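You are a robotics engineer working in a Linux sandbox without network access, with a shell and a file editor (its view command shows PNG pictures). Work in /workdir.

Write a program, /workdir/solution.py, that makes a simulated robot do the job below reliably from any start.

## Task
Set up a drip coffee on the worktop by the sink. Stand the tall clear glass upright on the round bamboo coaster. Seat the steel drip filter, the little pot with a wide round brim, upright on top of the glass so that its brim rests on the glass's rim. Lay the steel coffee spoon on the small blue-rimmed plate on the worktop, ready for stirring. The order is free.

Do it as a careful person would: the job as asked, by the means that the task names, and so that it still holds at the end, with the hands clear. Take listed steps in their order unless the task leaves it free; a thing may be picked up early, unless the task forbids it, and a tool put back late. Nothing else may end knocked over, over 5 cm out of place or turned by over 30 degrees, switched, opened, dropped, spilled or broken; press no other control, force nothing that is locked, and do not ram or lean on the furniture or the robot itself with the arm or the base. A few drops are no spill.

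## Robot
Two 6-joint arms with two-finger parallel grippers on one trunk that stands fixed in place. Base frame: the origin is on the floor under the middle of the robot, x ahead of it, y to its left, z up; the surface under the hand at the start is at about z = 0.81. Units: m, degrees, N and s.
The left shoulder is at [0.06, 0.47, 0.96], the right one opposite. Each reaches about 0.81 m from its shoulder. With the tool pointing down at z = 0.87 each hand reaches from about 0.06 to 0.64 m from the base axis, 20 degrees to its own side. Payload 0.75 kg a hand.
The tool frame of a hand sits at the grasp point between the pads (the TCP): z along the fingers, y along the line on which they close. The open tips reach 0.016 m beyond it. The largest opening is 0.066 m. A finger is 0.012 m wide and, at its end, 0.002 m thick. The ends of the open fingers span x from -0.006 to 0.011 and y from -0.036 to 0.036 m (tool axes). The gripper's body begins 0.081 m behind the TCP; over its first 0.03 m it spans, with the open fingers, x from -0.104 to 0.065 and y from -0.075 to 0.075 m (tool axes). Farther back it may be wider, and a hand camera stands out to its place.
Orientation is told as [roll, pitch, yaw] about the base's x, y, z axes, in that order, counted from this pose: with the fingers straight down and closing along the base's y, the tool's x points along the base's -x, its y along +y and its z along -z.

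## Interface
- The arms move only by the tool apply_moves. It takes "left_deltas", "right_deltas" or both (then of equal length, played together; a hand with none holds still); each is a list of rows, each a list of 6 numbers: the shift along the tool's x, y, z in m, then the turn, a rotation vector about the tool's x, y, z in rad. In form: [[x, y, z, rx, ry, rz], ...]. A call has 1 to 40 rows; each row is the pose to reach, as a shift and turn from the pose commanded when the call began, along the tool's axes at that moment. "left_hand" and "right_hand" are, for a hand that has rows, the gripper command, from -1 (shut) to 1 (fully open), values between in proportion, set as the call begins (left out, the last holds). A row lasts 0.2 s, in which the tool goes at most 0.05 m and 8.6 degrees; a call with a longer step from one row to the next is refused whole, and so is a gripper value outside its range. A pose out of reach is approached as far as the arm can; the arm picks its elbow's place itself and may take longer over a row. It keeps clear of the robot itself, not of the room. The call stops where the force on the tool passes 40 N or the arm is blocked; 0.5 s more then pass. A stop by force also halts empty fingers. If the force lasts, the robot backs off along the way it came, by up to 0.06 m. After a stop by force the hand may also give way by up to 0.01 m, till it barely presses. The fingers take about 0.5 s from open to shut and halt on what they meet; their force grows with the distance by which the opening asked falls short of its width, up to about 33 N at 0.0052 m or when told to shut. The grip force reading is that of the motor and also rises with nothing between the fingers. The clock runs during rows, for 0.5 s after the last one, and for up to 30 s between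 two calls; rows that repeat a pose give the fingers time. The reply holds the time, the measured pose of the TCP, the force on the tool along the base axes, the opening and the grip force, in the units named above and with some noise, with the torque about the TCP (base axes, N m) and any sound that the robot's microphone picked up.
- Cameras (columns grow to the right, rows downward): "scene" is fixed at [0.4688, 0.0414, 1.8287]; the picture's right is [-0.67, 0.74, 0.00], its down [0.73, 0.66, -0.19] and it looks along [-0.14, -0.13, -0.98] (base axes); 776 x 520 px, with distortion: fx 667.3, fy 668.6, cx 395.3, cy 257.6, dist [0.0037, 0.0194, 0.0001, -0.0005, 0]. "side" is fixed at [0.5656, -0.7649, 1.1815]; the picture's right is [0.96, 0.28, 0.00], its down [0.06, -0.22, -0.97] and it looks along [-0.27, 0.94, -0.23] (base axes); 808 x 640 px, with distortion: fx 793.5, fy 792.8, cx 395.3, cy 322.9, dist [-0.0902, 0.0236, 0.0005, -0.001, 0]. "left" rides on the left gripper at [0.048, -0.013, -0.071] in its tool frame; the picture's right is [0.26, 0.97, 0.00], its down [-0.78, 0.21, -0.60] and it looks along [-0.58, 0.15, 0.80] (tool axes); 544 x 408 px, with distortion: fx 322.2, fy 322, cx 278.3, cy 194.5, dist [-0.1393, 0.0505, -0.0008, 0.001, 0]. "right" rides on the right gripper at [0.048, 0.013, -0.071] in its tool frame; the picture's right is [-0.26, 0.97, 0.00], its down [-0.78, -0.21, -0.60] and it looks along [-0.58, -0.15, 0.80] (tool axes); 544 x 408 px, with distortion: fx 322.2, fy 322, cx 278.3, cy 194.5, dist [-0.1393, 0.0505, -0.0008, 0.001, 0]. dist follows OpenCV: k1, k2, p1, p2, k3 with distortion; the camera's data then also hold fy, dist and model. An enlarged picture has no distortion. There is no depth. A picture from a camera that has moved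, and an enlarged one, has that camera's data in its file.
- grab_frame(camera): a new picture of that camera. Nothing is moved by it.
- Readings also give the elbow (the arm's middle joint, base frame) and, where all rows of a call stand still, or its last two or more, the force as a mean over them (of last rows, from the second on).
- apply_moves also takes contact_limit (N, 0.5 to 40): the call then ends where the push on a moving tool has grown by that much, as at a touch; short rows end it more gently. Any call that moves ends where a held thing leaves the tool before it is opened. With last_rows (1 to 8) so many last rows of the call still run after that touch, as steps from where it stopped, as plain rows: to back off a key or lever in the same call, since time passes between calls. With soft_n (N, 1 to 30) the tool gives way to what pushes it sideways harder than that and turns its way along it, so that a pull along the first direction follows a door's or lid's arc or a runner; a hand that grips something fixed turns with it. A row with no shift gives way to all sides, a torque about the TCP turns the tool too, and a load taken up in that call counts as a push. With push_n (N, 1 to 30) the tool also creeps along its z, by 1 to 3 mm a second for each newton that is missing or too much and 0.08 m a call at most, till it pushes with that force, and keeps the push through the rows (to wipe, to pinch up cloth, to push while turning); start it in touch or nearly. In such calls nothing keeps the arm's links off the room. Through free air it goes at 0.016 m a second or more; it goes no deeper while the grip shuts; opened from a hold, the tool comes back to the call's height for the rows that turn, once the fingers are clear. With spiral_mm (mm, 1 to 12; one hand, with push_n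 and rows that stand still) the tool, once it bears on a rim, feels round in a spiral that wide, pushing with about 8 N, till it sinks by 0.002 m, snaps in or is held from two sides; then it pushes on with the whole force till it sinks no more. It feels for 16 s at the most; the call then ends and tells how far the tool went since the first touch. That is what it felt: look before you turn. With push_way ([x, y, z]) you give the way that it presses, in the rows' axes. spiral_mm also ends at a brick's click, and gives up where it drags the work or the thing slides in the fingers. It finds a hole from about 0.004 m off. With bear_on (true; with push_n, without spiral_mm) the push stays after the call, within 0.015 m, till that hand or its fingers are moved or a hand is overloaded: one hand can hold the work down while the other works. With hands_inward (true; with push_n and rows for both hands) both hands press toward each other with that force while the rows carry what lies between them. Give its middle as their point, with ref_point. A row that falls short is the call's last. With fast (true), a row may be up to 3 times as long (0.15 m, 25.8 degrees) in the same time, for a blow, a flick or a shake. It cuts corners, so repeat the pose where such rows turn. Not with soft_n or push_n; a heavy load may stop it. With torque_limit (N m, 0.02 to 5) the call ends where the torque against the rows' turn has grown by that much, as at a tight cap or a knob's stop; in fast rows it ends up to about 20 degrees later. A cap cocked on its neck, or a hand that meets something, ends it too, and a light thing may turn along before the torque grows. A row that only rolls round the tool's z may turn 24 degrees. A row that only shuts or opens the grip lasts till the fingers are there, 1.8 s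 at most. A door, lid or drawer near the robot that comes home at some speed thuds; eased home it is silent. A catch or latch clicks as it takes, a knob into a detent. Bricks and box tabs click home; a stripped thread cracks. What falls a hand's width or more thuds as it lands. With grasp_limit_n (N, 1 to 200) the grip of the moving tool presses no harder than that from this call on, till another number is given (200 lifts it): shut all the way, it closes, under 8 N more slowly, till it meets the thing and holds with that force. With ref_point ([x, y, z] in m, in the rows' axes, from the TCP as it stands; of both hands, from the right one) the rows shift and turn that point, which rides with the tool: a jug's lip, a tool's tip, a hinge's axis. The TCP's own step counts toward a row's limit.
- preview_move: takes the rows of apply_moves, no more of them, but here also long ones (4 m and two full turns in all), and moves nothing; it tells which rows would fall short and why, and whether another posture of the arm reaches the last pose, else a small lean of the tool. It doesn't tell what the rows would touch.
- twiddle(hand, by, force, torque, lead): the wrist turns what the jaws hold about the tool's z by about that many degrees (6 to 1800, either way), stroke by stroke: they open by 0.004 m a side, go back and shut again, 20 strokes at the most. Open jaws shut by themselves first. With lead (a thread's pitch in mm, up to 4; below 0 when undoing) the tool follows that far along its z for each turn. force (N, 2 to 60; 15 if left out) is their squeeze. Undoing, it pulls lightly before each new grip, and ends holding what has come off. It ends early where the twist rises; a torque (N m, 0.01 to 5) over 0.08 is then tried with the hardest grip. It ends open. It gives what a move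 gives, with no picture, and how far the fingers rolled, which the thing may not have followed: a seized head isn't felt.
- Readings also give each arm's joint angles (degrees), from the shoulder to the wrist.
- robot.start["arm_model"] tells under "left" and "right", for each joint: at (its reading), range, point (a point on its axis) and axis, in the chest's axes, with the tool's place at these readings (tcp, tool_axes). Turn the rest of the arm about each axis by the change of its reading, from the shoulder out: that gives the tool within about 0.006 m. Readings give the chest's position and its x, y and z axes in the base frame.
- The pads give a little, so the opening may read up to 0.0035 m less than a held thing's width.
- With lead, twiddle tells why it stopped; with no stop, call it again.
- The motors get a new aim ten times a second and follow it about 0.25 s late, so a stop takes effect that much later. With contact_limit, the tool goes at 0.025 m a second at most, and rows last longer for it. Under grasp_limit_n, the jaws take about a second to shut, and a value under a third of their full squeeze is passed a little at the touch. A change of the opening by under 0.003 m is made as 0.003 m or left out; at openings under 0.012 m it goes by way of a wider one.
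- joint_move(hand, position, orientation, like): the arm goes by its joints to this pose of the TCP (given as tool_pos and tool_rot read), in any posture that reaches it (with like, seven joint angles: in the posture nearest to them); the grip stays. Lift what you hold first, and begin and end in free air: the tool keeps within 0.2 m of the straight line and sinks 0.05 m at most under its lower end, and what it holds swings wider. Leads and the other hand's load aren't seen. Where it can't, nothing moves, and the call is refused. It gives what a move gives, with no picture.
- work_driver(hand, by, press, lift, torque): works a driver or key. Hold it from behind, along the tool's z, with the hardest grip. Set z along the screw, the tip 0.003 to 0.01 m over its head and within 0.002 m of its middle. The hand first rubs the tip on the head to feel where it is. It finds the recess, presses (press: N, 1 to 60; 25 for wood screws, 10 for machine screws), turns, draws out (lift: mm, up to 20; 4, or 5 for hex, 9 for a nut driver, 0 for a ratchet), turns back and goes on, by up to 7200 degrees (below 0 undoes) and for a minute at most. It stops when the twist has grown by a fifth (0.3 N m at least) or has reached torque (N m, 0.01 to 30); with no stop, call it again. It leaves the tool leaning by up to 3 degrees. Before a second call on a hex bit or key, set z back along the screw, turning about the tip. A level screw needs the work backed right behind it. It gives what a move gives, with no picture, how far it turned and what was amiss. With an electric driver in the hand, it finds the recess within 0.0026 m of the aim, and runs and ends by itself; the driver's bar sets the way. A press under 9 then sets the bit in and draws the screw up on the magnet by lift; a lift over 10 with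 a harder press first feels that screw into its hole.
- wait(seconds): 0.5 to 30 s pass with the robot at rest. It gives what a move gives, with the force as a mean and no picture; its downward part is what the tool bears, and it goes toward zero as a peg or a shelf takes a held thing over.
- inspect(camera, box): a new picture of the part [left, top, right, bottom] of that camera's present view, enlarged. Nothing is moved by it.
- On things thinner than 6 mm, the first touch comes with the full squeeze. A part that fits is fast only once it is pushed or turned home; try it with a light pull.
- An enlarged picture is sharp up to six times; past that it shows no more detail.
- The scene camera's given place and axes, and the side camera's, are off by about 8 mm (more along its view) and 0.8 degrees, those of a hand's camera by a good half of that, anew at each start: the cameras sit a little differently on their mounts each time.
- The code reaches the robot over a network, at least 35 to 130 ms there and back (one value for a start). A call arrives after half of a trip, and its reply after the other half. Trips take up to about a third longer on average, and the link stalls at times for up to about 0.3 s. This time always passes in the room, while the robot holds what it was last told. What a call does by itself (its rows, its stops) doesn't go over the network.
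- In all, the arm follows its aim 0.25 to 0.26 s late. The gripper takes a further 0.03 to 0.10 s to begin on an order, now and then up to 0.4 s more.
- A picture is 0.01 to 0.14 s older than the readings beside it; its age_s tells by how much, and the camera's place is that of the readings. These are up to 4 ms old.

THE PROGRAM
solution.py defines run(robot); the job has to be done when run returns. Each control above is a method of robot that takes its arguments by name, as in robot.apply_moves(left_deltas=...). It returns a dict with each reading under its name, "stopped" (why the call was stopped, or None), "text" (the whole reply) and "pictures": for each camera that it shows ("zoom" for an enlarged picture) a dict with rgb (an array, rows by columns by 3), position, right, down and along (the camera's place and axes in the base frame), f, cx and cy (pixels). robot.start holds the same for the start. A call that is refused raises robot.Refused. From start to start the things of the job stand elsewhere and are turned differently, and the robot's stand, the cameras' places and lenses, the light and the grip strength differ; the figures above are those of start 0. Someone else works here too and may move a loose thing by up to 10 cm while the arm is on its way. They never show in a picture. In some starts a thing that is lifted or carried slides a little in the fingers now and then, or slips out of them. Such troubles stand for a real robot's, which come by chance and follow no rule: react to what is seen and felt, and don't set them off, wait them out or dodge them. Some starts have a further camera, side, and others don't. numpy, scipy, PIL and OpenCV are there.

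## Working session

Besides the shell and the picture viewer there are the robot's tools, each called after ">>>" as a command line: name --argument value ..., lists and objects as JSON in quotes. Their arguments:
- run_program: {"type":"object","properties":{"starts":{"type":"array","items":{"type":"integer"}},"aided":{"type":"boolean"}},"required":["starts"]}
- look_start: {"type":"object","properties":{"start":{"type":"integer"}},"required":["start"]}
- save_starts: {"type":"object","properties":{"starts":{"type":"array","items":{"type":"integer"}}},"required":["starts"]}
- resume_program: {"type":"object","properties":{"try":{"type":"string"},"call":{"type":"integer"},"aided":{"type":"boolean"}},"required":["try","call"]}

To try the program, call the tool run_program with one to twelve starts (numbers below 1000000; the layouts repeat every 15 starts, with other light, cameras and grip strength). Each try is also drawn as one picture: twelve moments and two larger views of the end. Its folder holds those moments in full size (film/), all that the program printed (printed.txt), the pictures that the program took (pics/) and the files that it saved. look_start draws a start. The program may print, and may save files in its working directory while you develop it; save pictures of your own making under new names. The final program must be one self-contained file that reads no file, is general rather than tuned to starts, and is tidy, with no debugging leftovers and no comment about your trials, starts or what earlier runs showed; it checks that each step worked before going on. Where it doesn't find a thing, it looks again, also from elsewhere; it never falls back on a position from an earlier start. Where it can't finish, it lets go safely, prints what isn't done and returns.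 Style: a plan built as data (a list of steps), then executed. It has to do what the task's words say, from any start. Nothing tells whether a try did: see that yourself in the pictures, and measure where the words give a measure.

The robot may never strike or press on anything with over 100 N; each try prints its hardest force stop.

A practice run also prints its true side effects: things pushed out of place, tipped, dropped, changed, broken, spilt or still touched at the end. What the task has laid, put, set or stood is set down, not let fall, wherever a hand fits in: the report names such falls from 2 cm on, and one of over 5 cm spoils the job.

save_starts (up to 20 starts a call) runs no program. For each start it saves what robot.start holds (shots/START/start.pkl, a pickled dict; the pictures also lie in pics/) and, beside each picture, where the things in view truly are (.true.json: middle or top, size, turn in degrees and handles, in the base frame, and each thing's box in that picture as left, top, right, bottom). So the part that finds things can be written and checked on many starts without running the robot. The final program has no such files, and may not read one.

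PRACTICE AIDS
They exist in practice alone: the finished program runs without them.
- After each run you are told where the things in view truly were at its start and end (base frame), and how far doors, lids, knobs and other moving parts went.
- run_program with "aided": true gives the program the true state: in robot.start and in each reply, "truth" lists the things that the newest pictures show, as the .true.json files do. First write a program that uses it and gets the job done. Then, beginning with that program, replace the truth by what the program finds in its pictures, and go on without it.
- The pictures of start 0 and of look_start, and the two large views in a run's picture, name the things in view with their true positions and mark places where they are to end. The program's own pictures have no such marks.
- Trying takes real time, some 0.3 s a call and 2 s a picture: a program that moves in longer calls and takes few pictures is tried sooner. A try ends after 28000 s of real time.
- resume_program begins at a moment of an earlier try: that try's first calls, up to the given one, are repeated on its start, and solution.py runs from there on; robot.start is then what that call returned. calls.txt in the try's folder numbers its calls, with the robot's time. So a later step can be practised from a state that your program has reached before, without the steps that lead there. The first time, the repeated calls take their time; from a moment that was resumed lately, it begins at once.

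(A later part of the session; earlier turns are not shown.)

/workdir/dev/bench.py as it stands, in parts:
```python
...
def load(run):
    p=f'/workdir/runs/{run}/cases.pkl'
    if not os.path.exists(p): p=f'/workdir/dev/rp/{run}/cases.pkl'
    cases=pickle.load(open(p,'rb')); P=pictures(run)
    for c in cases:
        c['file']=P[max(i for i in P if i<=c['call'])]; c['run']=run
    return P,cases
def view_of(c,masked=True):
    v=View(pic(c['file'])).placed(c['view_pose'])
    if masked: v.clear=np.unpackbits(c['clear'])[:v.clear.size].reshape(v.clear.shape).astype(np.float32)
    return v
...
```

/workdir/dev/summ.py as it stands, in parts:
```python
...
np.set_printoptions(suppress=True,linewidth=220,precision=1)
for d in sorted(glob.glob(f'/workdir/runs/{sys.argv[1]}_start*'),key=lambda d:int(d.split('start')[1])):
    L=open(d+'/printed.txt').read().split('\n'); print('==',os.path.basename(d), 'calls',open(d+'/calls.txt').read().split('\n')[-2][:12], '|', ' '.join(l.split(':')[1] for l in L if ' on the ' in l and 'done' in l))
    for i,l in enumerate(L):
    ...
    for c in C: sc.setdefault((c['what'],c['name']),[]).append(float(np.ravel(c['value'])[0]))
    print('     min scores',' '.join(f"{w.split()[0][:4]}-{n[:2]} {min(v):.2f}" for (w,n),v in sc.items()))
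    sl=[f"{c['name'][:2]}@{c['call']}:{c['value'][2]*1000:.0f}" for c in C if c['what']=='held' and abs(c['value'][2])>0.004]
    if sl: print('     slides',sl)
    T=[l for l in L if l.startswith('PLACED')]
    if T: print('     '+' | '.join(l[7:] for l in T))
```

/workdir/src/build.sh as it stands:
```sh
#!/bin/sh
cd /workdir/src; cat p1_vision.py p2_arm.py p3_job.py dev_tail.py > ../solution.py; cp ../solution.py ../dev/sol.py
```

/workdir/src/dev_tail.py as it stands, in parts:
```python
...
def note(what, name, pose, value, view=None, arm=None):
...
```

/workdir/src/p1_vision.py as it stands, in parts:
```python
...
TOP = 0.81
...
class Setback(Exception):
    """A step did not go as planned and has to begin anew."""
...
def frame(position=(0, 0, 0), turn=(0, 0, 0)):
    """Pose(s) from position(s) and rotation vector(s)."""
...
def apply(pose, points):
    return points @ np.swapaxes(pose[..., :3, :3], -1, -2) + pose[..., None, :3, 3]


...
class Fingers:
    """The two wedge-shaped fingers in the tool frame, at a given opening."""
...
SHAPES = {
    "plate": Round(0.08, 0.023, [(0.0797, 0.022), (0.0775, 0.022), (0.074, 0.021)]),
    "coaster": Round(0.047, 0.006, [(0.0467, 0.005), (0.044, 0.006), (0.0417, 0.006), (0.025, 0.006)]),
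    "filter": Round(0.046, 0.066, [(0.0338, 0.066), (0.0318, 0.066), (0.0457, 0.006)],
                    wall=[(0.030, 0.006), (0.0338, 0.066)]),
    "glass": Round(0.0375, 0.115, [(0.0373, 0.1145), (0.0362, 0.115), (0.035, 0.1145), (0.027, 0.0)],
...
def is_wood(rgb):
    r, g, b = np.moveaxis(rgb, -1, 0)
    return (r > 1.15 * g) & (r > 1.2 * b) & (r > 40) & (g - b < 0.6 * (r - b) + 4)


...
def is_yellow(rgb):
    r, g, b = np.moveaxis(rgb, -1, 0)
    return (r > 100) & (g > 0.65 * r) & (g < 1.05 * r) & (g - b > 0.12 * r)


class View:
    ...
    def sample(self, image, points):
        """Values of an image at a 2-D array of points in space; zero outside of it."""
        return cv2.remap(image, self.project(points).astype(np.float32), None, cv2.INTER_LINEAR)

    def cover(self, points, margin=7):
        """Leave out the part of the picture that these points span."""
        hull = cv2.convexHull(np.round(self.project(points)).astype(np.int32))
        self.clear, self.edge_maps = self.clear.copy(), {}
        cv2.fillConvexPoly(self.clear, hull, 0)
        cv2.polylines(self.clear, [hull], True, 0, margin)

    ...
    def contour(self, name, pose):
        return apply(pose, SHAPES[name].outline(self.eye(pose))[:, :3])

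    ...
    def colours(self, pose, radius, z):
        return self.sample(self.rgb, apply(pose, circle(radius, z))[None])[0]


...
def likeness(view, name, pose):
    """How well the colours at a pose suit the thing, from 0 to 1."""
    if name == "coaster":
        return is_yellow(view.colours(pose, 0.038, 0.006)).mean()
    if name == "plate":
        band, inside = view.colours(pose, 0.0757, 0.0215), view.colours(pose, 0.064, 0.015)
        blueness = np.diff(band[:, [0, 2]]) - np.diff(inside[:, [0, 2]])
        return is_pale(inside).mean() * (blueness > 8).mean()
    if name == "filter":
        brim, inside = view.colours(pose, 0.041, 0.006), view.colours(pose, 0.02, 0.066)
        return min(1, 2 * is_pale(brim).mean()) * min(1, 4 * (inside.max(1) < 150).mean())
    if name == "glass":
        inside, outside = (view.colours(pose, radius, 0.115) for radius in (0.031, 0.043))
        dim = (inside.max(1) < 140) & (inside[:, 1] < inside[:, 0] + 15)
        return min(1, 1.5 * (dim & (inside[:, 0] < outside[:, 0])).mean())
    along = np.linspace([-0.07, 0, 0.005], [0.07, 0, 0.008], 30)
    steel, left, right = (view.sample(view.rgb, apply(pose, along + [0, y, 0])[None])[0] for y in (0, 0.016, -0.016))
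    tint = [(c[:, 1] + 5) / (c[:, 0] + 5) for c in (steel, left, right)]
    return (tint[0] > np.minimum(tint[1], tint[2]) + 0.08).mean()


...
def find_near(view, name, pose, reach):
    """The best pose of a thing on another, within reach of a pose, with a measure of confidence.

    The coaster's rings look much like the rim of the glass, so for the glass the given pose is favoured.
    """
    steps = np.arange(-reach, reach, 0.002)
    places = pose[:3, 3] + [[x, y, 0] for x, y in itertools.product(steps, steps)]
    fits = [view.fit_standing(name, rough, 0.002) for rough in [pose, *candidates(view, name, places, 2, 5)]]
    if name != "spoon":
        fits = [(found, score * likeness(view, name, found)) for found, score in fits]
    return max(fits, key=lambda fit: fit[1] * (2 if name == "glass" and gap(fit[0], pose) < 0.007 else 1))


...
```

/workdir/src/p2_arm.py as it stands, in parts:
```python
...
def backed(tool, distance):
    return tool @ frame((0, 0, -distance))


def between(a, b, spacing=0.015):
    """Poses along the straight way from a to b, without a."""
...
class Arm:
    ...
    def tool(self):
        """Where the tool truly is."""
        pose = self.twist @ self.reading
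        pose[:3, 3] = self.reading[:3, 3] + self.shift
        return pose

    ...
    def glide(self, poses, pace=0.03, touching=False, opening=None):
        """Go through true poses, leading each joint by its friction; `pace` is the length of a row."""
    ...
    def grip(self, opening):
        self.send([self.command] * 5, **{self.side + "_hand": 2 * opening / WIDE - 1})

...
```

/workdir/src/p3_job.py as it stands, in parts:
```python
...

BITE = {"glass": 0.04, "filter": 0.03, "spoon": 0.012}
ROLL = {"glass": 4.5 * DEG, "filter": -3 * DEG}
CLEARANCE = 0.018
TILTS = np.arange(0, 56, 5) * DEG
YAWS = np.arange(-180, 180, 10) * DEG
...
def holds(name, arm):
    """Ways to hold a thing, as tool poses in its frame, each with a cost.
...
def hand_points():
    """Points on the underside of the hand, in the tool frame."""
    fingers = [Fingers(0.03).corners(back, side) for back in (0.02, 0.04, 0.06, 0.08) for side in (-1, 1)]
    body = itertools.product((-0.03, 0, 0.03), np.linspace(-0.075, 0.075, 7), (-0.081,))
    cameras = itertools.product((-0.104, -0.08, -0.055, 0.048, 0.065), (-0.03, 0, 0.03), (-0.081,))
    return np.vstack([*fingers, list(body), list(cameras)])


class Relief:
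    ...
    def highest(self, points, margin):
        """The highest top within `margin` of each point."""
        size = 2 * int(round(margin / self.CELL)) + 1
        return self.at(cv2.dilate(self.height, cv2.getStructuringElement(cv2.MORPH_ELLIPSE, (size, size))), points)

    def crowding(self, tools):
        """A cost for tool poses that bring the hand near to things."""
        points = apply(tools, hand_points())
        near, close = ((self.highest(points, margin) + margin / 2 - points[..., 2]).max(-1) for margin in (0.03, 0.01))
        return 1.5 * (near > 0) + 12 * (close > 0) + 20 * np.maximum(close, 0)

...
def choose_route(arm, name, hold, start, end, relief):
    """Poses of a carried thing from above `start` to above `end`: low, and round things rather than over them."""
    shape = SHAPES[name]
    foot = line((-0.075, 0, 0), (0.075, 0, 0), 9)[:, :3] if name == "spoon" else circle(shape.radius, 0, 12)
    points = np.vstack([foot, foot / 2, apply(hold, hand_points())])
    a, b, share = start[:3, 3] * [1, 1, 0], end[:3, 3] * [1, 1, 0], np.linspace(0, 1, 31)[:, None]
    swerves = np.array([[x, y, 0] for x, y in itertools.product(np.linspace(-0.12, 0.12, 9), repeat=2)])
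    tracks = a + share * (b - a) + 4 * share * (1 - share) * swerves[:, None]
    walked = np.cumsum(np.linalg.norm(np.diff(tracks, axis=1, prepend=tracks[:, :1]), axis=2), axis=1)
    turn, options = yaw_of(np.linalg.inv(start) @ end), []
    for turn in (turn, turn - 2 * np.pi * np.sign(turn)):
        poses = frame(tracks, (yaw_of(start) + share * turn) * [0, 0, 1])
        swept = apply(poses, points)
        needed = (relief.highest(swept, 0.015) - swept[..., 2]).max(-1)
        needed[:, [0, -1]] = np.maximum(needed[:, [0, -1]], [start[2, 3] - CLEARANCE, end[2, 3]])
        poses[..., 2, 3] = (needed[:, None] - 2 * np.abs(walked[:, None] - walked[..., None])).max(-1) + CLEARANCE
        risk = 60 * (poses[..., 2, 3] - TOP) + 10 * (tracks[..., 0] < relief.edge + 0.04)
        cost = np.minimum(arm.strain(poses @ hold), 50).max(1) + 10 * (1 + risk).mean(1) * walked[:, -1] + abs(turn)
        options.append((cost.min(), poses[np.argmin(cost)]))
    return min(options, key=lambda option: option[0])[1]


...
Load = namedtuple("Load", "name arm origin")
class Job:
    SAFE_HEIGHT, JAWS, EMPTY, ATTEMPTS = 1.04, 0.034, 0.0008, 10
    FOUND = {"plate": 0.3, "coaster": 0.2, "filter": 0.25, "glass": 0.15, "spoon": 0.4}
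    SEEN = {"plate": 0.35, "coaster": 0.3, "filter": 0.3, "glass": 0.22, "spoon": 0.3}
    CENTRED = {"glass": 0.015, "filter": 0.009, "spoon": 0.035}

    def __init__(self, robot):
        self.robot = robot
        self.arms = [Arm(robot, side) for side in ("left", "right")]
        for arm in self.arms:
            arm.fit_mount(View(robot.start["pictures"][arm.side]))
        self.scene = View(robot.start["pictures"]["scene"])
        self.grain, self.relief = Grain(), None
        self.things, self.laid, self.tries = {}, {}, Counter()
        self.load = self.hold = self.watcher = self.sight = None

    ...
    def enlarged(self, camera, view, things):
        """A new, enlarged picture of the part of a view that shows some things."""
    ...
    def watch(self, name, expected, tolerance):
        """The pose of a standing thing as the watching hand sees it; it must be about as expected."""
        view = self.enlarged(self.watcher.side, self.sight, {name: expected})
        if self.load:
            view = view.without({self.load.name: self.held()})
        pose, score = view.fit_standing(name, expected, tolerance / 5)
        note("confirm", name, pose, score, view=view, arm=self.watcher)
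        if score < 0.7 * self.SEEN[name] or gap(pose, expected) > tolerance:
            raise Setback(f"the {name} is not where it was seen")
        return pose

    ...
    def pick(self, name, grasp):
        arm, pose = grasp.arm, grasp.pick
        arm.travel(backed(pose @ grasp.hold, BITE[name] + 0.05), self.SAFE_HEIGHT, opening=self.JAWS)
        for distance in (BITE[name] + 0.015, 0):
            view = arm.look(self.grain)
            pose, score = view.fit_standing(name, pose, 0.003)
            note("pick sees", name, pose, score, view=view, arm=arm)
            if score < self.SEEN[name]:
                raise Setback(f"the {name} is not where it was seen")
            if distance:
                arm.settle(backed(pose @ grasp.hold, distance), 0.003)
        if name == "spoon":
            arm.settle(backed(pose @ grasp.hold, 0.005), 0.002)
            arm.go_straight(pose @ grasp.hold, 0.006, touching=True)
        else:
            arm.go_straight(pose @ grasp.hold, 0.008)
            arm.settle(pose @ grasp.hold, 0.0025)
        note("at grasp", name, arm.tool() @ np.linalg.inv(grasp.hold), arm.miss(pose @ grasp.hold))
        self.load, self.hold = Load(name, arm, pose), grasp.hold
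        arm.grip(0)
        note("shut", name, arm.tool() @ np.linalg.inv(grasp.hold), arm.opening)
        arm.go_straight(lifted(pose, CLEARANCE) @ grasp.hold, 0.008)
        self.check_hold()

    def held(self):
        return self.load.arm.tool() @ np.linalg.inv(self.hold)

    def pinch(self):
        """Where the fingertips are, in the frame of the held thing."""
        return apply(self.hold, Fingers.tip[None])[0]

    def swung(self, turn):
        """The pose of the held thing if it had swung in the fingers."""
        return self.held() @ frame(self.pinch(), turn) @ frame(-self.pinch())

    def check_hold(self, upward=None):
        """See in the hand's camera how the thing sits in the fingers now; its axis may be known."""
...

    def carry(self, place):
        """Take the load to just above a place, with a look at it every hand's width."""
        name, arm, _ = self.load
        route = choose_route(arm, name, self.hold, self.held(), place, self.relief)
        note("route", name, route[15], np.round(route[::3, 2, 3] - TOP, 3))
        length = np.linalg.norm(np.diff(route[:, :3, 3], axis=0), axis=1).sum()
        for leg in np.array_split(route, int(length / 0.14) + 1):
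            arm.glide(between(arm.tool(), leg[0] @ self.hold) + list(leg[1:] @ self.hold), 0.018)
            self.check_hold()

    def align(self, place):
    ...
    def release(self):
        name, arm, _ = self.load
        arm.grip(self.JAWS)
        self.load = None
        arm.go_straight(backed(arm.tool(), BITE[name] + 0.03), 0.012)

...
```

View /workdir/v/m.png

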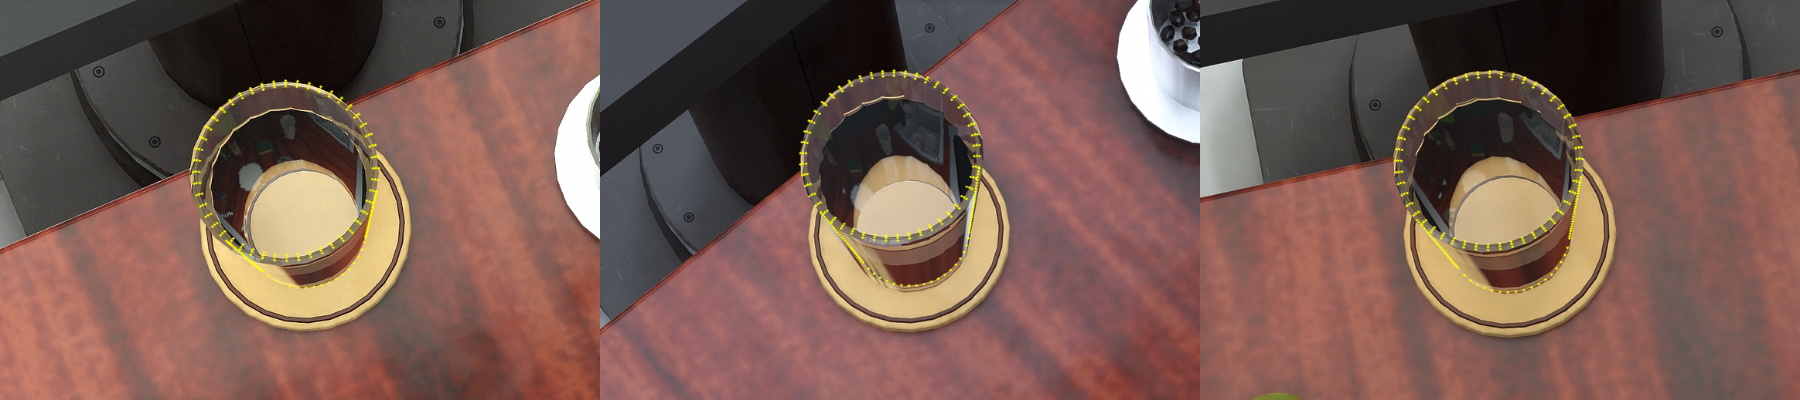

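```bash
cd /workdir && python - <<'E'
def sub(path,old,new):
    s=open(path).read(); assert s.count(old)==1,(path,old,s.count(old)); open(path,'w').write(s.replace(old,new))
p1,p2,p3='src/p1_vision.py','src/p2_arm.py','src/p3_job.py'
sub(p1,'''    """How well the colours at a pose suit the thing, from 0 to 1."""
''','''    """How well the colours at a pose suit the thing, from 0 to 1."""
    raised = pose[2, 3] > TOP + 0.003
''')
sub(p1,'''    if name == "glass":
        inside, outside''','''    if name == "glass" and raised:
        wall = view.colours(pose, 0.031, 0.06)
        return min(1, 4 * ((wall.max(1) < 140) & ~is_yellow(wall) & ~is_wood(wall)).mean())
    if name == "glass":
        inside, outside''')
sub(p1,'''    along = np.linspace([-0.07, 0, 0.005]''','''    if raised:
        return 1
    along = np.linspace([-0.07, 0, 0.005]''')
sub(p1,'''    if name != "spoon":
        fits = [(found, score * likeness(view, name, found)) for found, score in fits]
''','''    fits = [(found, score * likeness(view, name, found)) for found, score in fits]
''')
sub(p3,'''BITE = {"glass": 0.04, "filter": 0.03, "spoon": 0.012}
''','''BITE = {"glass": 0.04, "filter": 0.042, "spoon": 0.012}
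JAWS = {"glass": 0.034, "filter": 0.034, "spoon": 0.024}
''')
sub(p3,"CLEARANCE = 0.018\n","CLEARANCE, RESERVE = 0.018, 0.009\n")
sub(p3,"SAFE_HEIGHT, JAWS, EMPTY, ATTEMPTS = 1.04, 0.034, 0.0008, 10","SAFE_HEIGHT, EMPTY, LEAST_BITE, ATTEMPTS = 1.04, 0.0008, 0.019, 12")
sub(p3,"opening=self.JAWS)","opening=JAWS[name])")
sub(p3,"arm.grip(self.JAWS)","arm.grip(JAWS[name])")
sub(p3,'''        needed = (relief.highest(swept, 0.015) - swept[..., 2]).max(-1)
''','''        tops = relief.highest(swept, 0.015)
        needed = (tops + RESERVE * (tops > TOP + 0.002) * (name != "spoon") - swept[..., 2]).max(-1)
''')
sub(p3,'''    def crowding(self, tools):''','''    def is_free(self, pose, radius):
        """Whether a thing could stand on the bare worktop under a pose."""
        return self.highest(pose[:3, 3], radius + 0.015) < TOP + 0.002 and pose[0, 3] > self.edge + radius

    def crowding(self, tools):''')
sub(p3,'''        """The pose of a standing thing as the watching hand sees it; it must be about as expected."""
        view = self.enlarged(self.watcher.side, self.sight, {name: expected})
        if self.load:
            view = view.without''','''        """The pose of a standing thing as the watching hand sees it; if in sight, it must be about as expected."""
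        view = self.enlarged(self.watcher.side, self.sight, {name: expected})
        if self.load:
            view.cover(np.vstack([apply(backed(self.load.arm.tool(), back), hand_points()) for back in (0, 0.15)]))
            if view.sample(view.clear, view.contour(name, expected)[None]).mean() < 0.6:
                note("hidden", name, expected, 0)
                return expected
            view = view.without''')
sub(p3,'''            arm.glide(between(arm.tool(), leg[0] @ self.hold) + list(leg[1:] @ self.hold), 0.018)
            self.check_hold()
''','''            self.check_bite()
            arm.glide(between(arm.tool(), leg[0] @ self.hold) + list(leg[1:] @ self.hold), 0.018)
            self.check_hold()
''')
sub(p3,'''    def carry(self, place):''','''    def check_bite(self):
        """A load that has slid far toward the fingertips is to be set down where there is room, and taken anew."""
        name, pose = self.load.name, self.held()
        loose = name != "spoon" and SHAPES[name].height - self.pinch()[2] < self.LEAST_BITE
        if loose and pose[2, 3] < TOP + 0.05 and self.relief.is_free(pose, SHAPES[name].radius):
            self.load = self.load._replace(origin=frame((*pose[:2, 3], TOP)))
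            raise Setback(f"the {name} is sliding out of the fingers")

    def carry(self, place):''')
E
sh src/build.sh && cat > dev/b_hid.py <<'E'
from bench import *
runs=[r for r in sorted(os.listdir('/workdir/runs')) if r[:3] in sys.argv[1].split(',')]
for r in runs:
    P,cases=load(r); s=r
    for c in cases:
        if c['what']=='confirm' and c['load_tool'] is not None:
            v=view_of(c,False); v.cover(np.vstack([apply(backed(c['load_tool'], back), hand_points()) for back in (0, 0.15)]))
            s+=' %s %.2f/%.2f'%(c['name'][:2],v.sample(v.clear,v.contour(c['name'],c['pose'])[None]).mean(),c['value'])
    print(s)
arm=None
E
cd dev; python b_hid.py 012; python - <<'E'
from bench import *
class A: outward=-1
for n in('glass','filter'):
    print(n,[round((SHAPES[n].height-apply(h,Fingers.tip[None])[0][2])*1000) for h,c in holds(n,A)])
E
```

```text
012_start15 co 1.00/0.77 co 1.00/0.72 pl 1.00/0.81 pl 0.81/0.68 gl 0.00/0.11 gl 0.00/0.13 gl 0.49/0.44 gl 1.00/0.52
012_start16 co 1.00/0.72 co 1.00/0.69 pl 1.00/0.82 pl 0.81/0.72 gl 0.04/0.41 gl 1.00/0.49
012_start17 co 1.00/0.73 co 1.00/0.72 pl 1.00/0.86 pl 0.81/0.75 gl 1.00/0.49 gl 1.00/0.52
012_start18 co 1.00/0.75 co 1.00/0.76 pl 1.00/0.83 pl 0.88/0.75 gl 0.05/0.41 gl 1.00/0.50
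012_start19 co 1.00/0.71 co 1.00/0.70 pl 1.00/0.83 pl 0.88/0.73 gl 0.80/0.44 gl 1.00/0.52
012_start20 co 1.00/0.77 co 1.00/0.75 pl 1.00/0.84 pl 0.78/0.70 gl 0.14/0.45 gl 1.00/0.50
012_start21 co 1.00/0.74 co 1.00/0.71 pl 1.00/0.84 pl 0.85/0.72 gl 1.00/0.48 gl 1.00/0.51
012_start23 co 1.00/0.74 co 1.00/0.72 pl 1.00/0.80 pl 0.90/0.72 gl 0.67/0.44 gl 1.00/0.49
012_start25 co 1.00/0.73 co 1.00/0.65 pl 1.00/0.84 pl 0.85/0.74 gl 0.37/0.49 gl 1.00/0.55
012_start27 co 1.00/0.73 co 1.00/0.71 pl 1.00/0.81 pl 0.83/0.74 gl 1.00/0.55 gl 1.00/0.52
012_start28 co 1.00/0.75 co 1.00/0.71 pl 1.00/0.85 pl 0.84/0.74 gl 0.90/0.53 gl 1.00/0.50
012_start29 co 1.00/0.73 co 1.00/0.67 pl 0.67/0.67 pl 0.88/0.73 gl 0.86/0.55 gl 1.00/0.53
glass [40, 40, 39, 39, 38, 36, 34, 28, 24, 20, 16, 13]
filter [42, 42, 41, 41, 39, 36, 30, 25, 21, 18, 15, 12]
```

```bash
cd /workdir && python - <<'E'
def sub(path,old,new):
    s=open(path).read(); assert s.count(old)==1,(path,old,s.count(old)); open(path,'w').write(s.replace(old,new))
p3='src/p3_job.py'
sub(p3,'''        loose = name != "spoon" and SHAPES[name].height - self.pinch()[2] < self.LEAST_BITE
        if loose and''','''        loose = name != "spoon" and self.bite() < min(self.LEAST_BITE, self.first_bite - 0.01)
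        if loose and''')
sub(p3,'''        self.load, self.hold = Load(name, arm, pose), grasp.hold
''','''        self.load, self.hold = Load(name, arm, pose), grasp.hold
        self.first_bite = self.bite()
''')
sub(p3,'''    def swung(self, turn):''','''    def bite(self):
        """How far the fingertips reach down from the top of the held thing."""
        return SHAPES[self.load.name].height - self.pinch()[2]

    def swung(self, turn):''')
sub(p3,"self.load = self.hold = self.watcher = self.sight = None","self.load = self.hold = self.first_bite = self.watcher = self.sight = None")
s=open('dev/summ.py').read()
s=s.replace("T=[l for l in L if l.startswith('PLACED')]","T=[l for l in L if l.startswith('PLACED still')]").replace("l[7:] for l in T","l[13:] for l in T")
s=s.replace("    print('     min scores'","    if '-s' in sys.argv: print('     min scores'")
s+='''    for k,v in sc.items(): ALL.setdefault(k,[]).append((round(min(v),2),int(d.split('start')[1])))
print(' | '.join(f"{w[:4]}-{n[:2]} "+' '.join(f'{a}({b})' for a,b in sorted(v)[:2]) for (w,n),v in ALL.items()))
'''
s=s.replace("for d in sorted(","ALL={}\nfor d in sorted(",1)
open('dev/summ.py','w').write(s)
E
sh src/build.sh && python -c "import sys; sys.path.insert(0,'dev'); import sol"
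```

```text
(no output)
```

>>> run_program --starts '[30,31,32,33,34,35,36,37,39,41,43,44]' --aided true

```text
start 30: the program ran to its end; ended at 316 s after 171 calls; force stops 0; side effects: none; picture: runs/013_start30/film.png
truly, at the start (base frame, m): tall glass middle [0.57, -0.179, 0.868], turned 31.0 degrees; bamboo coaster middle [0.308, -0.092, 0.813], turned 112.0 degrees; drip coffee filter middle [0.293, 0.041, 0.843], turned -162.0 degrees; coffee spoon middle [0.419, 0.2, 0.815], turned 148.0 degrees; small plate middle [0.505, -0.006, 0.821], turned -4.0 degrees; sink tap spout middle [0.692, -0.862, 1.154], turned to 0.0 degrees (shut 0.0, open 60.0)
truly, at the end (base frame, m): tall glass middle [0.308, -0.095, 0.874], turned 22.0 degrees; bamboo coaster middle [0.308, -0.092, 0.813], turned 112.0 degrees; drip coffee filter middle [0.308, -0.097, 0.96], turned -151.0 degrees; coffee spoon middle [0.503, -0.007, 0.835], turned 130.0 degrees; small plate middle [0.505, -0.007, 0.821], turned -4.0 degrees; dish brush middle [0.4, 0.5, 0.83], turned -90.0 degrees; muddy lime middle [0.341, -0.3, 0.828], turned -90.0 degrees; muddy lime middle [0.391, -0.24, 0.829], turned -90.0 degrees; wiping cloth middle [0.49, 0.801, 0.816], its own corners [[0.371, 0.836, 0.813], [0.372, 0.832, 0.82], [0.589, 0.868, 0.819], [0.588, 0.873, 0.813]], 53% lying open; tomato ketchup bottle flip lid middle [0.73, 0.535, 1.01], turned to -0.0 degrees (shut 0.0, open 150.0)
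truly, parts that move: sink tap spout turns from 0 (shut) to 60 (open) degrees: 0 at the start, 0 to 0 on the way, 0 at the end; tomato ketchup bottle flip lid turns from 0 (shut) to 150 (open) degrees: -0 at the start, -0 to -0 on the way, -0 at the end; soap pump slides from 0 (shut) to 14 (open) mm: -0 at the start, -0 to -0 on the way, -0 at the end; top window-side drawer slides from 0 (shut) to 360 (open) mm: -0 at the start, -0 to -0 on the way, -0 at the end
.4 11.7  2.8] tw [ 1.6  0.5 -0.6]
[164 298.3s] down        filter  [306.4 -86.4 961.6] lean [-0.3 -0.3] v=0.001 | -true [-2.6 10.6  1.6] tilt 0
PLACED down fi [ 1 -2 86] t0
[170 314.7s] still       filter  [307.  -88.8 960. ] lean [ 0.5 -0.5] v=0.6242 | -true [-1.   8.2 -0. ] tilt 0
PLACED still fi [ 0 -2 86] t0
[171 314.7s] still       spoon   [499.6   2.8 835. ] lean [0. 0.] v=0.5605 | -true [-3.4  9.8  0. ] tilt 2
glass on the coaster: done
spoon on the plate: done
filter on the glass: done
.....................................................................................................................................................................................................................................................................................................................................................................................................................................................................................................................................................................................................................................................................................................................................................................................................................................................................................................................................................................................................................................................................................................................................................................................................................................................................................................................................................................................................................................................................................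...........................................................................................................................................................................................................................................................................................................................................................................................................................................................................................................................................................................................

start 31: the program ran to its end; ended at 241 s after 133 calls; force stops 0; side effects: none; picture: runs/013_start31/film.png
truly, at the start (base frame, m): tall glass middle [0.59, -0.158, 0.868], turned -54.0 degrees; bamboo coaster middle [0.31, -0.094, 0.813], turned -38.0 degrees; drip coffee filter middle [0.337, 0.073, 0.843], turned -130.0 degrees; coffee spoon middle [0.478, 0.217, 0.815], turned -2.0 degrees; small plate middle [0.531, 0.08, 0.821], turned 48.0 degrees; muddy lime middle [0.37, -0.211, 0.828], turned -90.0 degrees; muddy lime middle [0.42, -0.151, 0.829], turned -90.0 degrees; dish brush middle [0.4, 0.5, 0.83], turned -90.0 degrees
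truly, at the end (base frame, m): tall glass middle [0.311, -0.096, 0.874], turned -35.0 degrees; bamboo coaster middle [0.31, -0.094, 0.813], turned -38.0 degrees; drip coffee filter middle [0.308, -0.092, 0.96], turned -149.0 degrees; coffee spoon middle [0.532, 0.075, 0.834], turned -29.0 degrees; small plate middle [0.531, 0.08, 0.821], turned 48.0 degrees; dish brush middle [0.4, 0.5, 0.83], turned -90.0 degrees; muddy lime middle [0.37, -0.211, 0.828], turned -90.0 degrees
truly, parts that move: tomato ketchup bottle flip lid turns from 0 (shut) to 150 (open) degrees: -0 at the start, -0 to -0 on the way, -0 at the end; soap pump slides from 0 (shut) to 14 (open) mm: -0 at the start, -0 to -0 on the way, -0 at the end; top window-side drawer slides from 0 (shut) to 360 (open) mm: -0 at the start, -0 to -0 on the way, -0 at the end
[ 4.1 12.  -1.4] tw [ 3.8 -0.3 -1.9]
[126 225.7s] down        filter  [323.8 -91.2 957.3] lean [-0.2  0.1] v=0.001 | -true [14.8  1.8 -4.7] tilt 3
PLACED down fi [-2  3 88] t3
[132 240.2s] still       filter  [314.7 -88.1 960. ] lean [-0.4  0.4] v=0.6646 | -true [ 6.7  3.9 -0. ] tilt 0
PLACED still fi [-3  4 86] t0
[133 240.2s] still       spoon   [539.9  78.2 835. ] lean [0. 0.] v=0.6642 | -true [7.9 3.2 1. ] tilt 4
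glass on the coaster: done
spoon on the plate: done
filter on the glass: done
................................................................................................................................................................................................................................................................................................................................................................................................................................................................................................................................................................................................................................................................................................................................................................................................................................................................................................................................................................................................................................................................................................................................................................................................................................................................................................................................................................................................................................................................................................................................................................................................................................................................................................................................................................................................................................................................................................................................................................................................................................................................................

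start 32: the program ran to its end; ended at 206 s after 116 calls; force stops 0; side effects: none; picture: runs/013_start32/film.png
truly, at the start (base frame, m): tall glass middle [0.547, -0.059, 0.868], turned -56.0 degrees; bamboo coaster middle [0.299, -0.039, 0.813], turned 138.0 degrees; drip coffee filter middle [0.313, 0.182, 0.843], turned 84.0 degrees; coffee spoon middle [0.388, 0.315, 0.815], turned 6.0 degrees; small plate middle [0.516, 0.128, 0.821], turned 61.0 degrees; sink tap spout middle [0.692, -0.862, 1.154], turned to 0.0 degrees (shut 0.0, open 60.0); bag of lemons middle [0.744, -0.598, 1.236], turned -90.0 degrees; muddy lime middle [0.42, -0.096, 0.829], turned -90.0 degrees; soap pump middle [0.756, -0.51, 0.965], slid to -0.0 (shut 0.0, open 0.014); dish brush middle [0.4, 0.5, 0.83], turned -90.0 degrees; small plate middle [0.46, -0.68, 0.639], turned -90.0 degrees; rice bowl middle [0.44, -0.522, 0.656], turned -90.0 degrees; opened fish sauce bottle cap middle [0.72, 0.31, 1.004], turned -90.0 degrees; muddy lime middle [0.37, -0.156, 0.828], turned -90.0 degrees
truly, at the end (base frame, m): tall glass middle [0.3, -0.04, 0.874], turned -52.0 degrees; bamboo coaster middle [0.299, -0.039, 0.813], turned 138.0 degrees; drip coffee filter middle [0.301, -0.038, 0.96], turned 47.0 degrees; coffee spoon middle [0.498, 0.132, 0.83], turned -31.0 degrees; small plate middle [0.516, 0.128, 0.821], turned 61.0 degrees; dish brush middle [0.4, 0.5, 0.83], turned -90.0 degrees; wiping cloth middle [0.49, 0.801, 0.816], its own corners [[0.371, 0.836, 0.813], [0.372, 0.832, 0.82], [0.589, 0.868, 0.819], [0.588, 0.872, 0.813]], 53% lying open
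truly, parts that move: sink tap spout turns from 0 (shut) to 60 (open) degrees: 0 at the start, 0 to 0 on the way, 0 at the end; soap pump slides from 0 (shut) to 14 (open) mm: -0 at the start, -0 to -0 on the way, -0 at the end; tomato ketchup bottle flip lid turns from 0 (shut) to 150 (open) degrees: -0 at the start, -0 to -0 on the way, -0 at the end; top window-side drawer slides from 0 (shut) to 360 (open) mm: -0 at the start, -0 to -0 on the way, -0 at the end
 8.8 -7.3 -2.3] tw [ 0.9 -3.1  1.1]
[109 188.8s] down        filter  [308.4 -42.3 959.7] lean [-0.1  0.2] v=0.001 | -true [ 8.4 -4.3 -0.3] tilt 0
PLACED down fi [ 0  2 86] t0
[115 205.1s] still       filter  [309.2 -43.5 960. ] lean [0.2 0.1] v=0.7514 | -true [ 8.2 -5.5 -0. ] tilt 0
PLACED still fi [ 1  2 86] t0
[116 205.1s] still       spoon   [504.9 127.6 835. ] lean [0. 0.] v=0.5905 | -true [ 6.9 -4.4  5. ] tilt 6
glass on the coaster: done
spoon on the plate: done
filter on the glass: done
.....................................................................................................................................................................................................................................................................................................................................................................................................................................................................................................................................................................................................................................................................................................................................................................................................................................................................................................................................................................................................................................................................................................................................................................................................................................................................................................................................................................................................................................................................................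...........................................................................................................................................................................................................................................................................................................................................................................................................................................................................................................................................................................................

start 33: the program ran to its end; ended at 243 s after 129 calls; force stops 0; side effects: none; picture: runs/013_start33/film.png
truly, at the start (base frame, m): tall glass middle [0.474, -0.216, 0.868], turned 23.0 degrees; bamboo coaster middle [0.319, -0.107, 0.813], turned -92.0 degrees; drip coffee filter middle [0.341, 0.113, 0.843], turned -83.0 degrees; coffee spoon middle [0.469, 0.217, 0.815], turned -77.0 degrees; small plate middle [0.569, 0.01, 0.821], turned -3.0 degrees; muddy lime middle [0.391, -0.24, 0.829], turned -90.0 degrees; muddy lime middle [0.341, -0.3, 0.828], turned -90.0 degrees
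truly, at the end (base frame, m): tall glass middle [0.32, -0.106, 0.874], turned 50.0 degrees; bamboo coaster middle [0.319, -0.107, 0.813], turned -92.0 degrees; drip coffee filter middle [0.32, -0.107, 0.96], turned -129.0 degrees; coffee spoon middle [0.569, 0.009, 0.834], turned -40.0 degrees; small plate middle [0.569, 0.01, 0.821], turned -3.0 degrees; dish brush middle [0.4, 0.5, 0.83], turned -90.0 degrees; muddy lime middle [0.341, -0.3, 0.828], turned -90.0 degrees; muddy lime middle [0.391, -0.24, 0.829], turned -90.0 degrees
truly, parts that move: top window-side drawer slides from 0 (shut) to 360 (open) mm: -0 at the start, -0 to -0 on the way, -0 at the end; soap pump slides from 0 (shut) to 14 (open) mm: -0 at the start, -0 to -0 on the way, -0 at the end
.2  0.5] tw [-0.1 -0.2 -0.8]
[122 225.8s] down        filter  [ 328.7 -107.5  960.3] lean [-0.1 -0.2] v=0.001 | -true [ 8.7 -0.5  0.3] tilt 0
PLACED down fi [ 0 -1 86] t0
[128 242.0s] still       filter  [ 327.1 -107.8  960. ] lean [-0.1 -0.1] v=0.6673 | -true [ 7.1 -0.8 -0. ] tilt 0
PLACED still fi [ 0 -1 86] t0
[129 242.0s] still       spoon   [574.5  12.  835. ] lean [-0. -0.] v=0.7181 | -true [5.5 3.  1. ] tilt 2
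glass on the coaster: done
spoon on the plate: done
filter on the glass: done
................................................................................................................................................................................................................................................................................................................................................................................................................................................................................................................................................................................................................................................................................................................................................................................................................................................................................................................................................................................................................................................................................................................................................................................................................................................................................................................................................................................................................................................................................................................................................................................................................................................................................................................................................................................................................................................................................................................................................................................................................................................................................

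start 34: the program ran to its end; ended at 277 s after 156 calls; force stops 0; side effects: none; picture: runs/013_start34/film.png
truly, at the start (base frame, m): tall glass middle [0.541, -0.125, 0.868], turned 8.0 degrees; bamboo coaster middle [0.3, -0.086, 0.813], turned -139.0 degrees; drip coffee filter middle [0.353, 0.058, 0.843], turned -160.0 degrees; coffee spoon middle [0.339, 0.228, 0.815], turned -58.0 degrees; small plate middle [0.533, 0.056, 0.821], turned -147.0 degrees; muddy lime middle [0.37, -0.192, 0.828], turned -90.0 degrees; muddy lime middle [0.42, -0.132, 0.829], turned -90.0 degrees
truly, at the end (base frame, m): tall glass middle [0.301, -0.085, 0.874], turned 10.0 degrees; bamboo coaster middle [0.3, -0.086, 0.813], turned -140.0 degrees; drip coffee filter middle [0.303, -0.088, 0.96], turned -158.0 degrees; coffee spoon middle [0.53, 0.052, 0.835], turned -50.0 degrees; small plate middle [0.533, 0.056, 0.821], turned -147.0 degrees; dish brush middle [0.4, 0.5, 0.83], turned -90.0 degrees; wiping cloth middle [0.49, 0.801, 0.816], its own corners [[0.371, 0.836, 0.813], [0.372, 0.832, 0.82], [0.589, 0.868, 0.819], [0.588, 0.873, 0.813]], 53% lying open; muddy lime middle [0.37, -0.192, 0.828], turned -90.0 degrees; tomato ketchup bottle flip lid middle [0.73, 0.535, 1.01], turned to -0.0 degrees (shut 0.0, open 150.0)
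truly, parts that move: tomato ketchup bottle flip lid turns from 0 (shut) to 150 (open) degrees: -0 at the start, -0 to -0 on the way, -0 at the end; top window-side drawer slides from 0 (shut) to 360 (open) mm: -0 at the start, -0 to -0 on the way, -0 at the end
 -0.8 -12.2  -2.5] tw [-1.   1.9  0.3]
[149 260.9s] down        filter  [298.8 -90.8 958.9] lean [0. 0.] v=0.001 | -true [-4.2 -2.8 -1.1] tilt 0
PLACED down fi [ 2 -3 86] t0
[155 276.3s] still       filter  [299.1 -90.5 960. ] lean [0.1 0.3] v=0.772 | -true [-3.9 -2.5 -0. ] tilt 0
PLACED still fi [ 2 -3 86] t0
[156 276.3s] still       spoon   [526.9  48.6 835. ] lean [-0. -0.] v=0.6813 | -true [-3.1 -3.4 -0. ] tilt 5
glass on the coaster: done
spoon on the plate: done
filter on the glass: done
....................................................................................................................................................................................................................................................................................................................................................................................................................................................................................................................................................................................................................................................................................................................................................................................................................................................................................................................................................................................................................................................................................................................................................................................................................................................................................................................................................................................................................................................................................................................................................................................................................................................................................................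............................................................................................................................................................................................................................................................................................................................................................................

start 35: the program ran to its end; ended at 200 s after 113 calls; force stops 0; side effects: none; picture: runs/013_start35/film.png
truly, at the start (base frame, m): tall glass middle [0.56, -0.09, 0.868], turned 39.0 degrees; bamboo coaster middle [0.356, -0.105, 0.813], turned -171.0 degrees; drip coffee filter middle [0.398, 0.07, 0.843], turned -104.0 degrees; coffee spoon middle [0.473, 0.252, 0.815], turned 37.0 degrees; small plate middle [0.604, 0.055, 0.821], turned 1.0 degrees; muddy lime middle [0.47, -0.159, 0.829], turned -90.0 degrees; sink tap spout middle [0.742, -0.862, 1.154], turned to 0.0 degrees (shut 0.0, open 60.0)
truly, at the end (base frame, m): tall glass middle [0.359, -0.105, 0.874], turned 44.0 degrees; bamboo coaster middle [0.356, -0.105, 0.813], turned -171.0 degrees; drip coffee filter middle [0.362, -0.105, 0.96], turned -126.0 degrees; coffee spoon middle [0.589, 0.059, 0.83], turned -31.0 degrees; small plate middle [0.604, 0.055, 0.821], turned 1.0 degrees; dish brush middle [0.45, 0.5, 0.83], turned -90.0 degrees; muddy lime middle [0.42, -0.219, 0.828], turned -90.0 degrees; wiping cloth middle [0.54, 0.801, 0.816], its own corners [[0.421, 0.836, 0.813], [0.422, 0.832, 0.82], [0.639, 0.868, 0.819], [0.638, 0.873, 0.813]], 53% lying open
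truly, parts that move: sink tap spout turns from 0 (shut) to 60 (open) degrees: 0 at the start, 0 to 0 on the way, 0 at the end; top window-side drawer slides from 0 (shut) to 360 (open) mm: -0 at the start, -0 to -0 on the way, -0 at the end
-7.3  -0.6] tilt 5
PLACED down fi [ 1 -1 90] t5
[106 183.8s] down        filter  [ 345.4 -112.3  963.6] lean [-0.7 -0.7] v=0.004 | -true [-14.6  -7.3  -0.4] tilt 6
[112 198.9s] still       filter  [ 350.2 -109.6  960. ] lean [0.4 0.4] v=0.6714 | -true [-11.8  -4.6  -0. ] tilt 0
PLACED still fi [ 3  0 86] t0
[113 198.9s] still       spoon   [577.7  48.3 835. ] lean [-0. -0.] v=0.5454 | -true [-11.3 -10.7   5. ] tilt 6
glass on the coaster: done
spoon on the plate: done
filter on the glass: done
.........................................................................................................................................................................................................................................................................................................................................................................................................................................................................................................................................................................................................................................................................................................................................................................................................................................................................................................................................................................................................................................................................................................................................................................................................................................................................................................................................................................................................................................................................................................................................................................................................................................................................................................................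.......................................................................................................................................................................................................................................................................................................................................................

start 36: the program ran to its end; ended at 334 s after 174 calls; force stops 0; side effects: none; picture: runs/013_start36/film.png
truly, at the start (base frame, m): tall glass middle [0.569, -0.167, 0.868], turned 154.0 degrees; bamboo coaster middle [0.347, -0.027, 0.813], turned -86.0 degrees; drip coffee filter middle [0.302, 0.098, 0.843], turned 70.0 degrees; coffee spoon middle [0.308, 0.249, 0.815], turned -106.0 degrees; small plate middle [0.522, 0.231, 0.821], turned -1.0 degrees; sink tap spout middle [0.692, -0.862, 1.154], turned to 0.0 degrees (shut 0.0, open 60.0); dish brush middle [0.4, 0.5, 0.83], turned -90.0 degrees; muddy lime middle [0.42, -0.147, 0.829], turned -90.0 degrees; bag of lemons middle [0.744, -0.598, 1.236], turned -90.0 degrees; opened fish sauce bottle cap middle [0.72, 0.31, 1.004], turned -90.0 degrees; small plate middle [0.46, -0.68, 0.639], turned -90.0 degrees; muddy lime middle [0.37, -0.207, 0.828], turned -90.0 degrees
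truly, at the end (base frame, m): tall glass middle [0.345, -0.029, 0.874], turned -178.0 degrees; bamboo coaster middle [0.347, -0.027, 0.813], turned -86.0 degrees; drip coffee filter middle [0.346, -0.023, 0.96], turned 63.0 degrees; coffee spoon middle [0.508, 0.243, 0.83], turned -62.0 degrees; small plate middle [0.522, 0.231, 0.821], turned -1.0 degrees; dish brush middle [0.4, 0.5, 0.83], turned -90.0 degrees; muddy lime middle [0.37, -0.207, 0.828], turned -90.0 degrees; wiping cloth middle [0.49, 0.801, 0.816], its own corners [[0.371, 0.836, 0.813], [0.372, 0.832, 0.82], [0.589, 0.868, 0.819], [0.588, 0.872, 0.813]], 53% lying open; tomato ketchup bottle flip lid middle [0.73, 0.535, 1.01], turned to -0.0 degrees (shut 0.0, open 150.0)
truly, parts that move: sink tap spout turns from 0 (shut) to 60 (open) degrees: 0 at the start, 0 to 0 on the way, 0 at the end; tomato ketchup bottle flip lid turns from 0 (shut) to 150 (open) degrees: -0 at the start, -0 to -0 on the way, -0 at the end; soap pump slides from 0 (shut) to 14 (open) mm: -0 at the start, -0 to -0 on the way, -0 at the end; top window-side drawer slides from 0 (shut) to 360 (open) mm: -0 at the start, -0 to -0 on the way, -0 at the end
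 5.  -0.1] tw [-0.3  2.3  2. ]
[167 318.0s] down        spoon   [520.8 227.4 830.2] lean [-0.1  0.1] v=0.001 | -true [ 2.8 -1.6 -5.8] tilt 1
PLACED down sp [-4 -2 15] t1
[173 333.5s] still       filter  [348.1 -24.3 960. ] lean [-0.1 -0.4] v=0.7076 | -true [ 2.1 -1.3 -0. ] tilt 0
[174 333.5s] still       spoon   [509.5 237.9 835. ] lean [0. 0.] v=0.4925 | -true [ 1.5 -5.1  5. ] tilt 6
PLACED still sp [-14  12   9] t6
glass on the coaster: done
spoon on the plate: done
filter on the glass: done
.............................................................................................................................................................................................................................................................................................................................................................................................................................................................................................................................................................................................................................................................................................................................................................................................................................................................................................................................................................................................................................................................................................................................................................................................................................................................................................................................................................................................................................................................................................................................................................................................................................................................................................................................................................................................................................................................................................................................................................................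...................................................................................................

start 37: the program ran to its end; ended at 215 s after 119 calls; force stops 0; side effects: none; picture: runs/013_start37/film.png
truly, at the start (base frame, m): tall glass middle [0.586, -0.175, 0.868], turned -122.0 degrees; bamboo coaster middle [0.3, -0.198, 0.813], turned 73.0 degrees; drip coffee filter middle [0.346, -0.016, 0.843], turned 126.0 degrees; coffee spoon middle [0.324, 0.18, 0.815], turned 72.0 degrees; small plate middle [0.561, 0.001, 0.821], turned -76.0 degrees; muddy lime middle [0.37, -0.29, 0.828], turned -90.0 degrees; muddy lime middle [0.42, -0.23, 0.829], turned -90.0 degrees; dish brush middle [0.4, 0.4, 0.83], turned -90.0 degrees
truly, at the end (base frame, m): tall glass middle [0.302, -0.202, 0.874], turned -116.0 degrees; bamboo coaster middle [0.3, -0.198, 0.813], turned 73.0 degrees; drip coffee filter middle [0.306, -0.2, 0.96], turned 95.0 degrees; coffee spoon middle [0.562, 0.003, 0.835], turned 50.0 degrees; small plate middle [0.561, 0.001, 0.821], turned -76.0 degrees; dish brush middle [0.4, 0.4, 0.83], turned -90.0 degrees; wiping cloth middle [0.49, 0.701, 0.816], its own corners [[0.371, 0.736, 0.813], [0.372, 0.732, 0.82], [0.589, 0.768, 0.819], [0.588, 0.773, 0.813]], 53% lying open; muddy lime middle [0.37, -0.29, 0.828], turned -90.0 degrees; muddy lime middle [0.42, -0.23, 0.829], turned -90.0 degrees; bag of chayote middle [0.745, -0.52, 1.234], turned -90.0 degrees
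truly, parts that move: top window-side drawer slides from 0 (shut) to 360 (open) mm: -0 at the start, -0 to -0 on the way, -0 at the end; tomato ketchup bottle flip lid turns from 0 (shut) to 150 (open) degrees: -0 at the start, -0 to -0 on the way, -0 at the end
] tw [0.5 0.  0.9]
[112 198.2s] down        filter  [ 288.2 -184.6  959.4] lean [-0.1 -0.1] v=0.001 | -true [-16.8  15.4  -0.6] tilt 0
PLACED down fi [ 3  2 87] t0
[118 213.8s] still       filter  [ 291.  -185.6  960. ] lean [ 0.8 -0.1] v=0.7342 | -true [-15.   14.4  -0. ] tilt 0
PLACED still fi [ 4  2 86] t0
[119 213.8s] still       spoon   [547.9  15.  835. ] lean [0. 0.] v=0.5676 | -true [-14.1  12.    0. ] tilt 1
glass on the coaster: done
spoon on the plate: done
filter on the glass: done
....................................................................................................................................................................................................................................................................................................................................................................................................................................................................................................................................................................................................................................................................................................................................................................................................................................................................................................................................................................................................................................................................................................................................................................................................................................................................................................................................................................................................................................................................................................................................................................................................................................................................................................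............................................................................................................................................................................................................................................................................................................................................................................

start 39: the program ran to its end; ended at 269 s after 149 calls; force stops 0; side effects: none; picture: runs/013_start39/film.png
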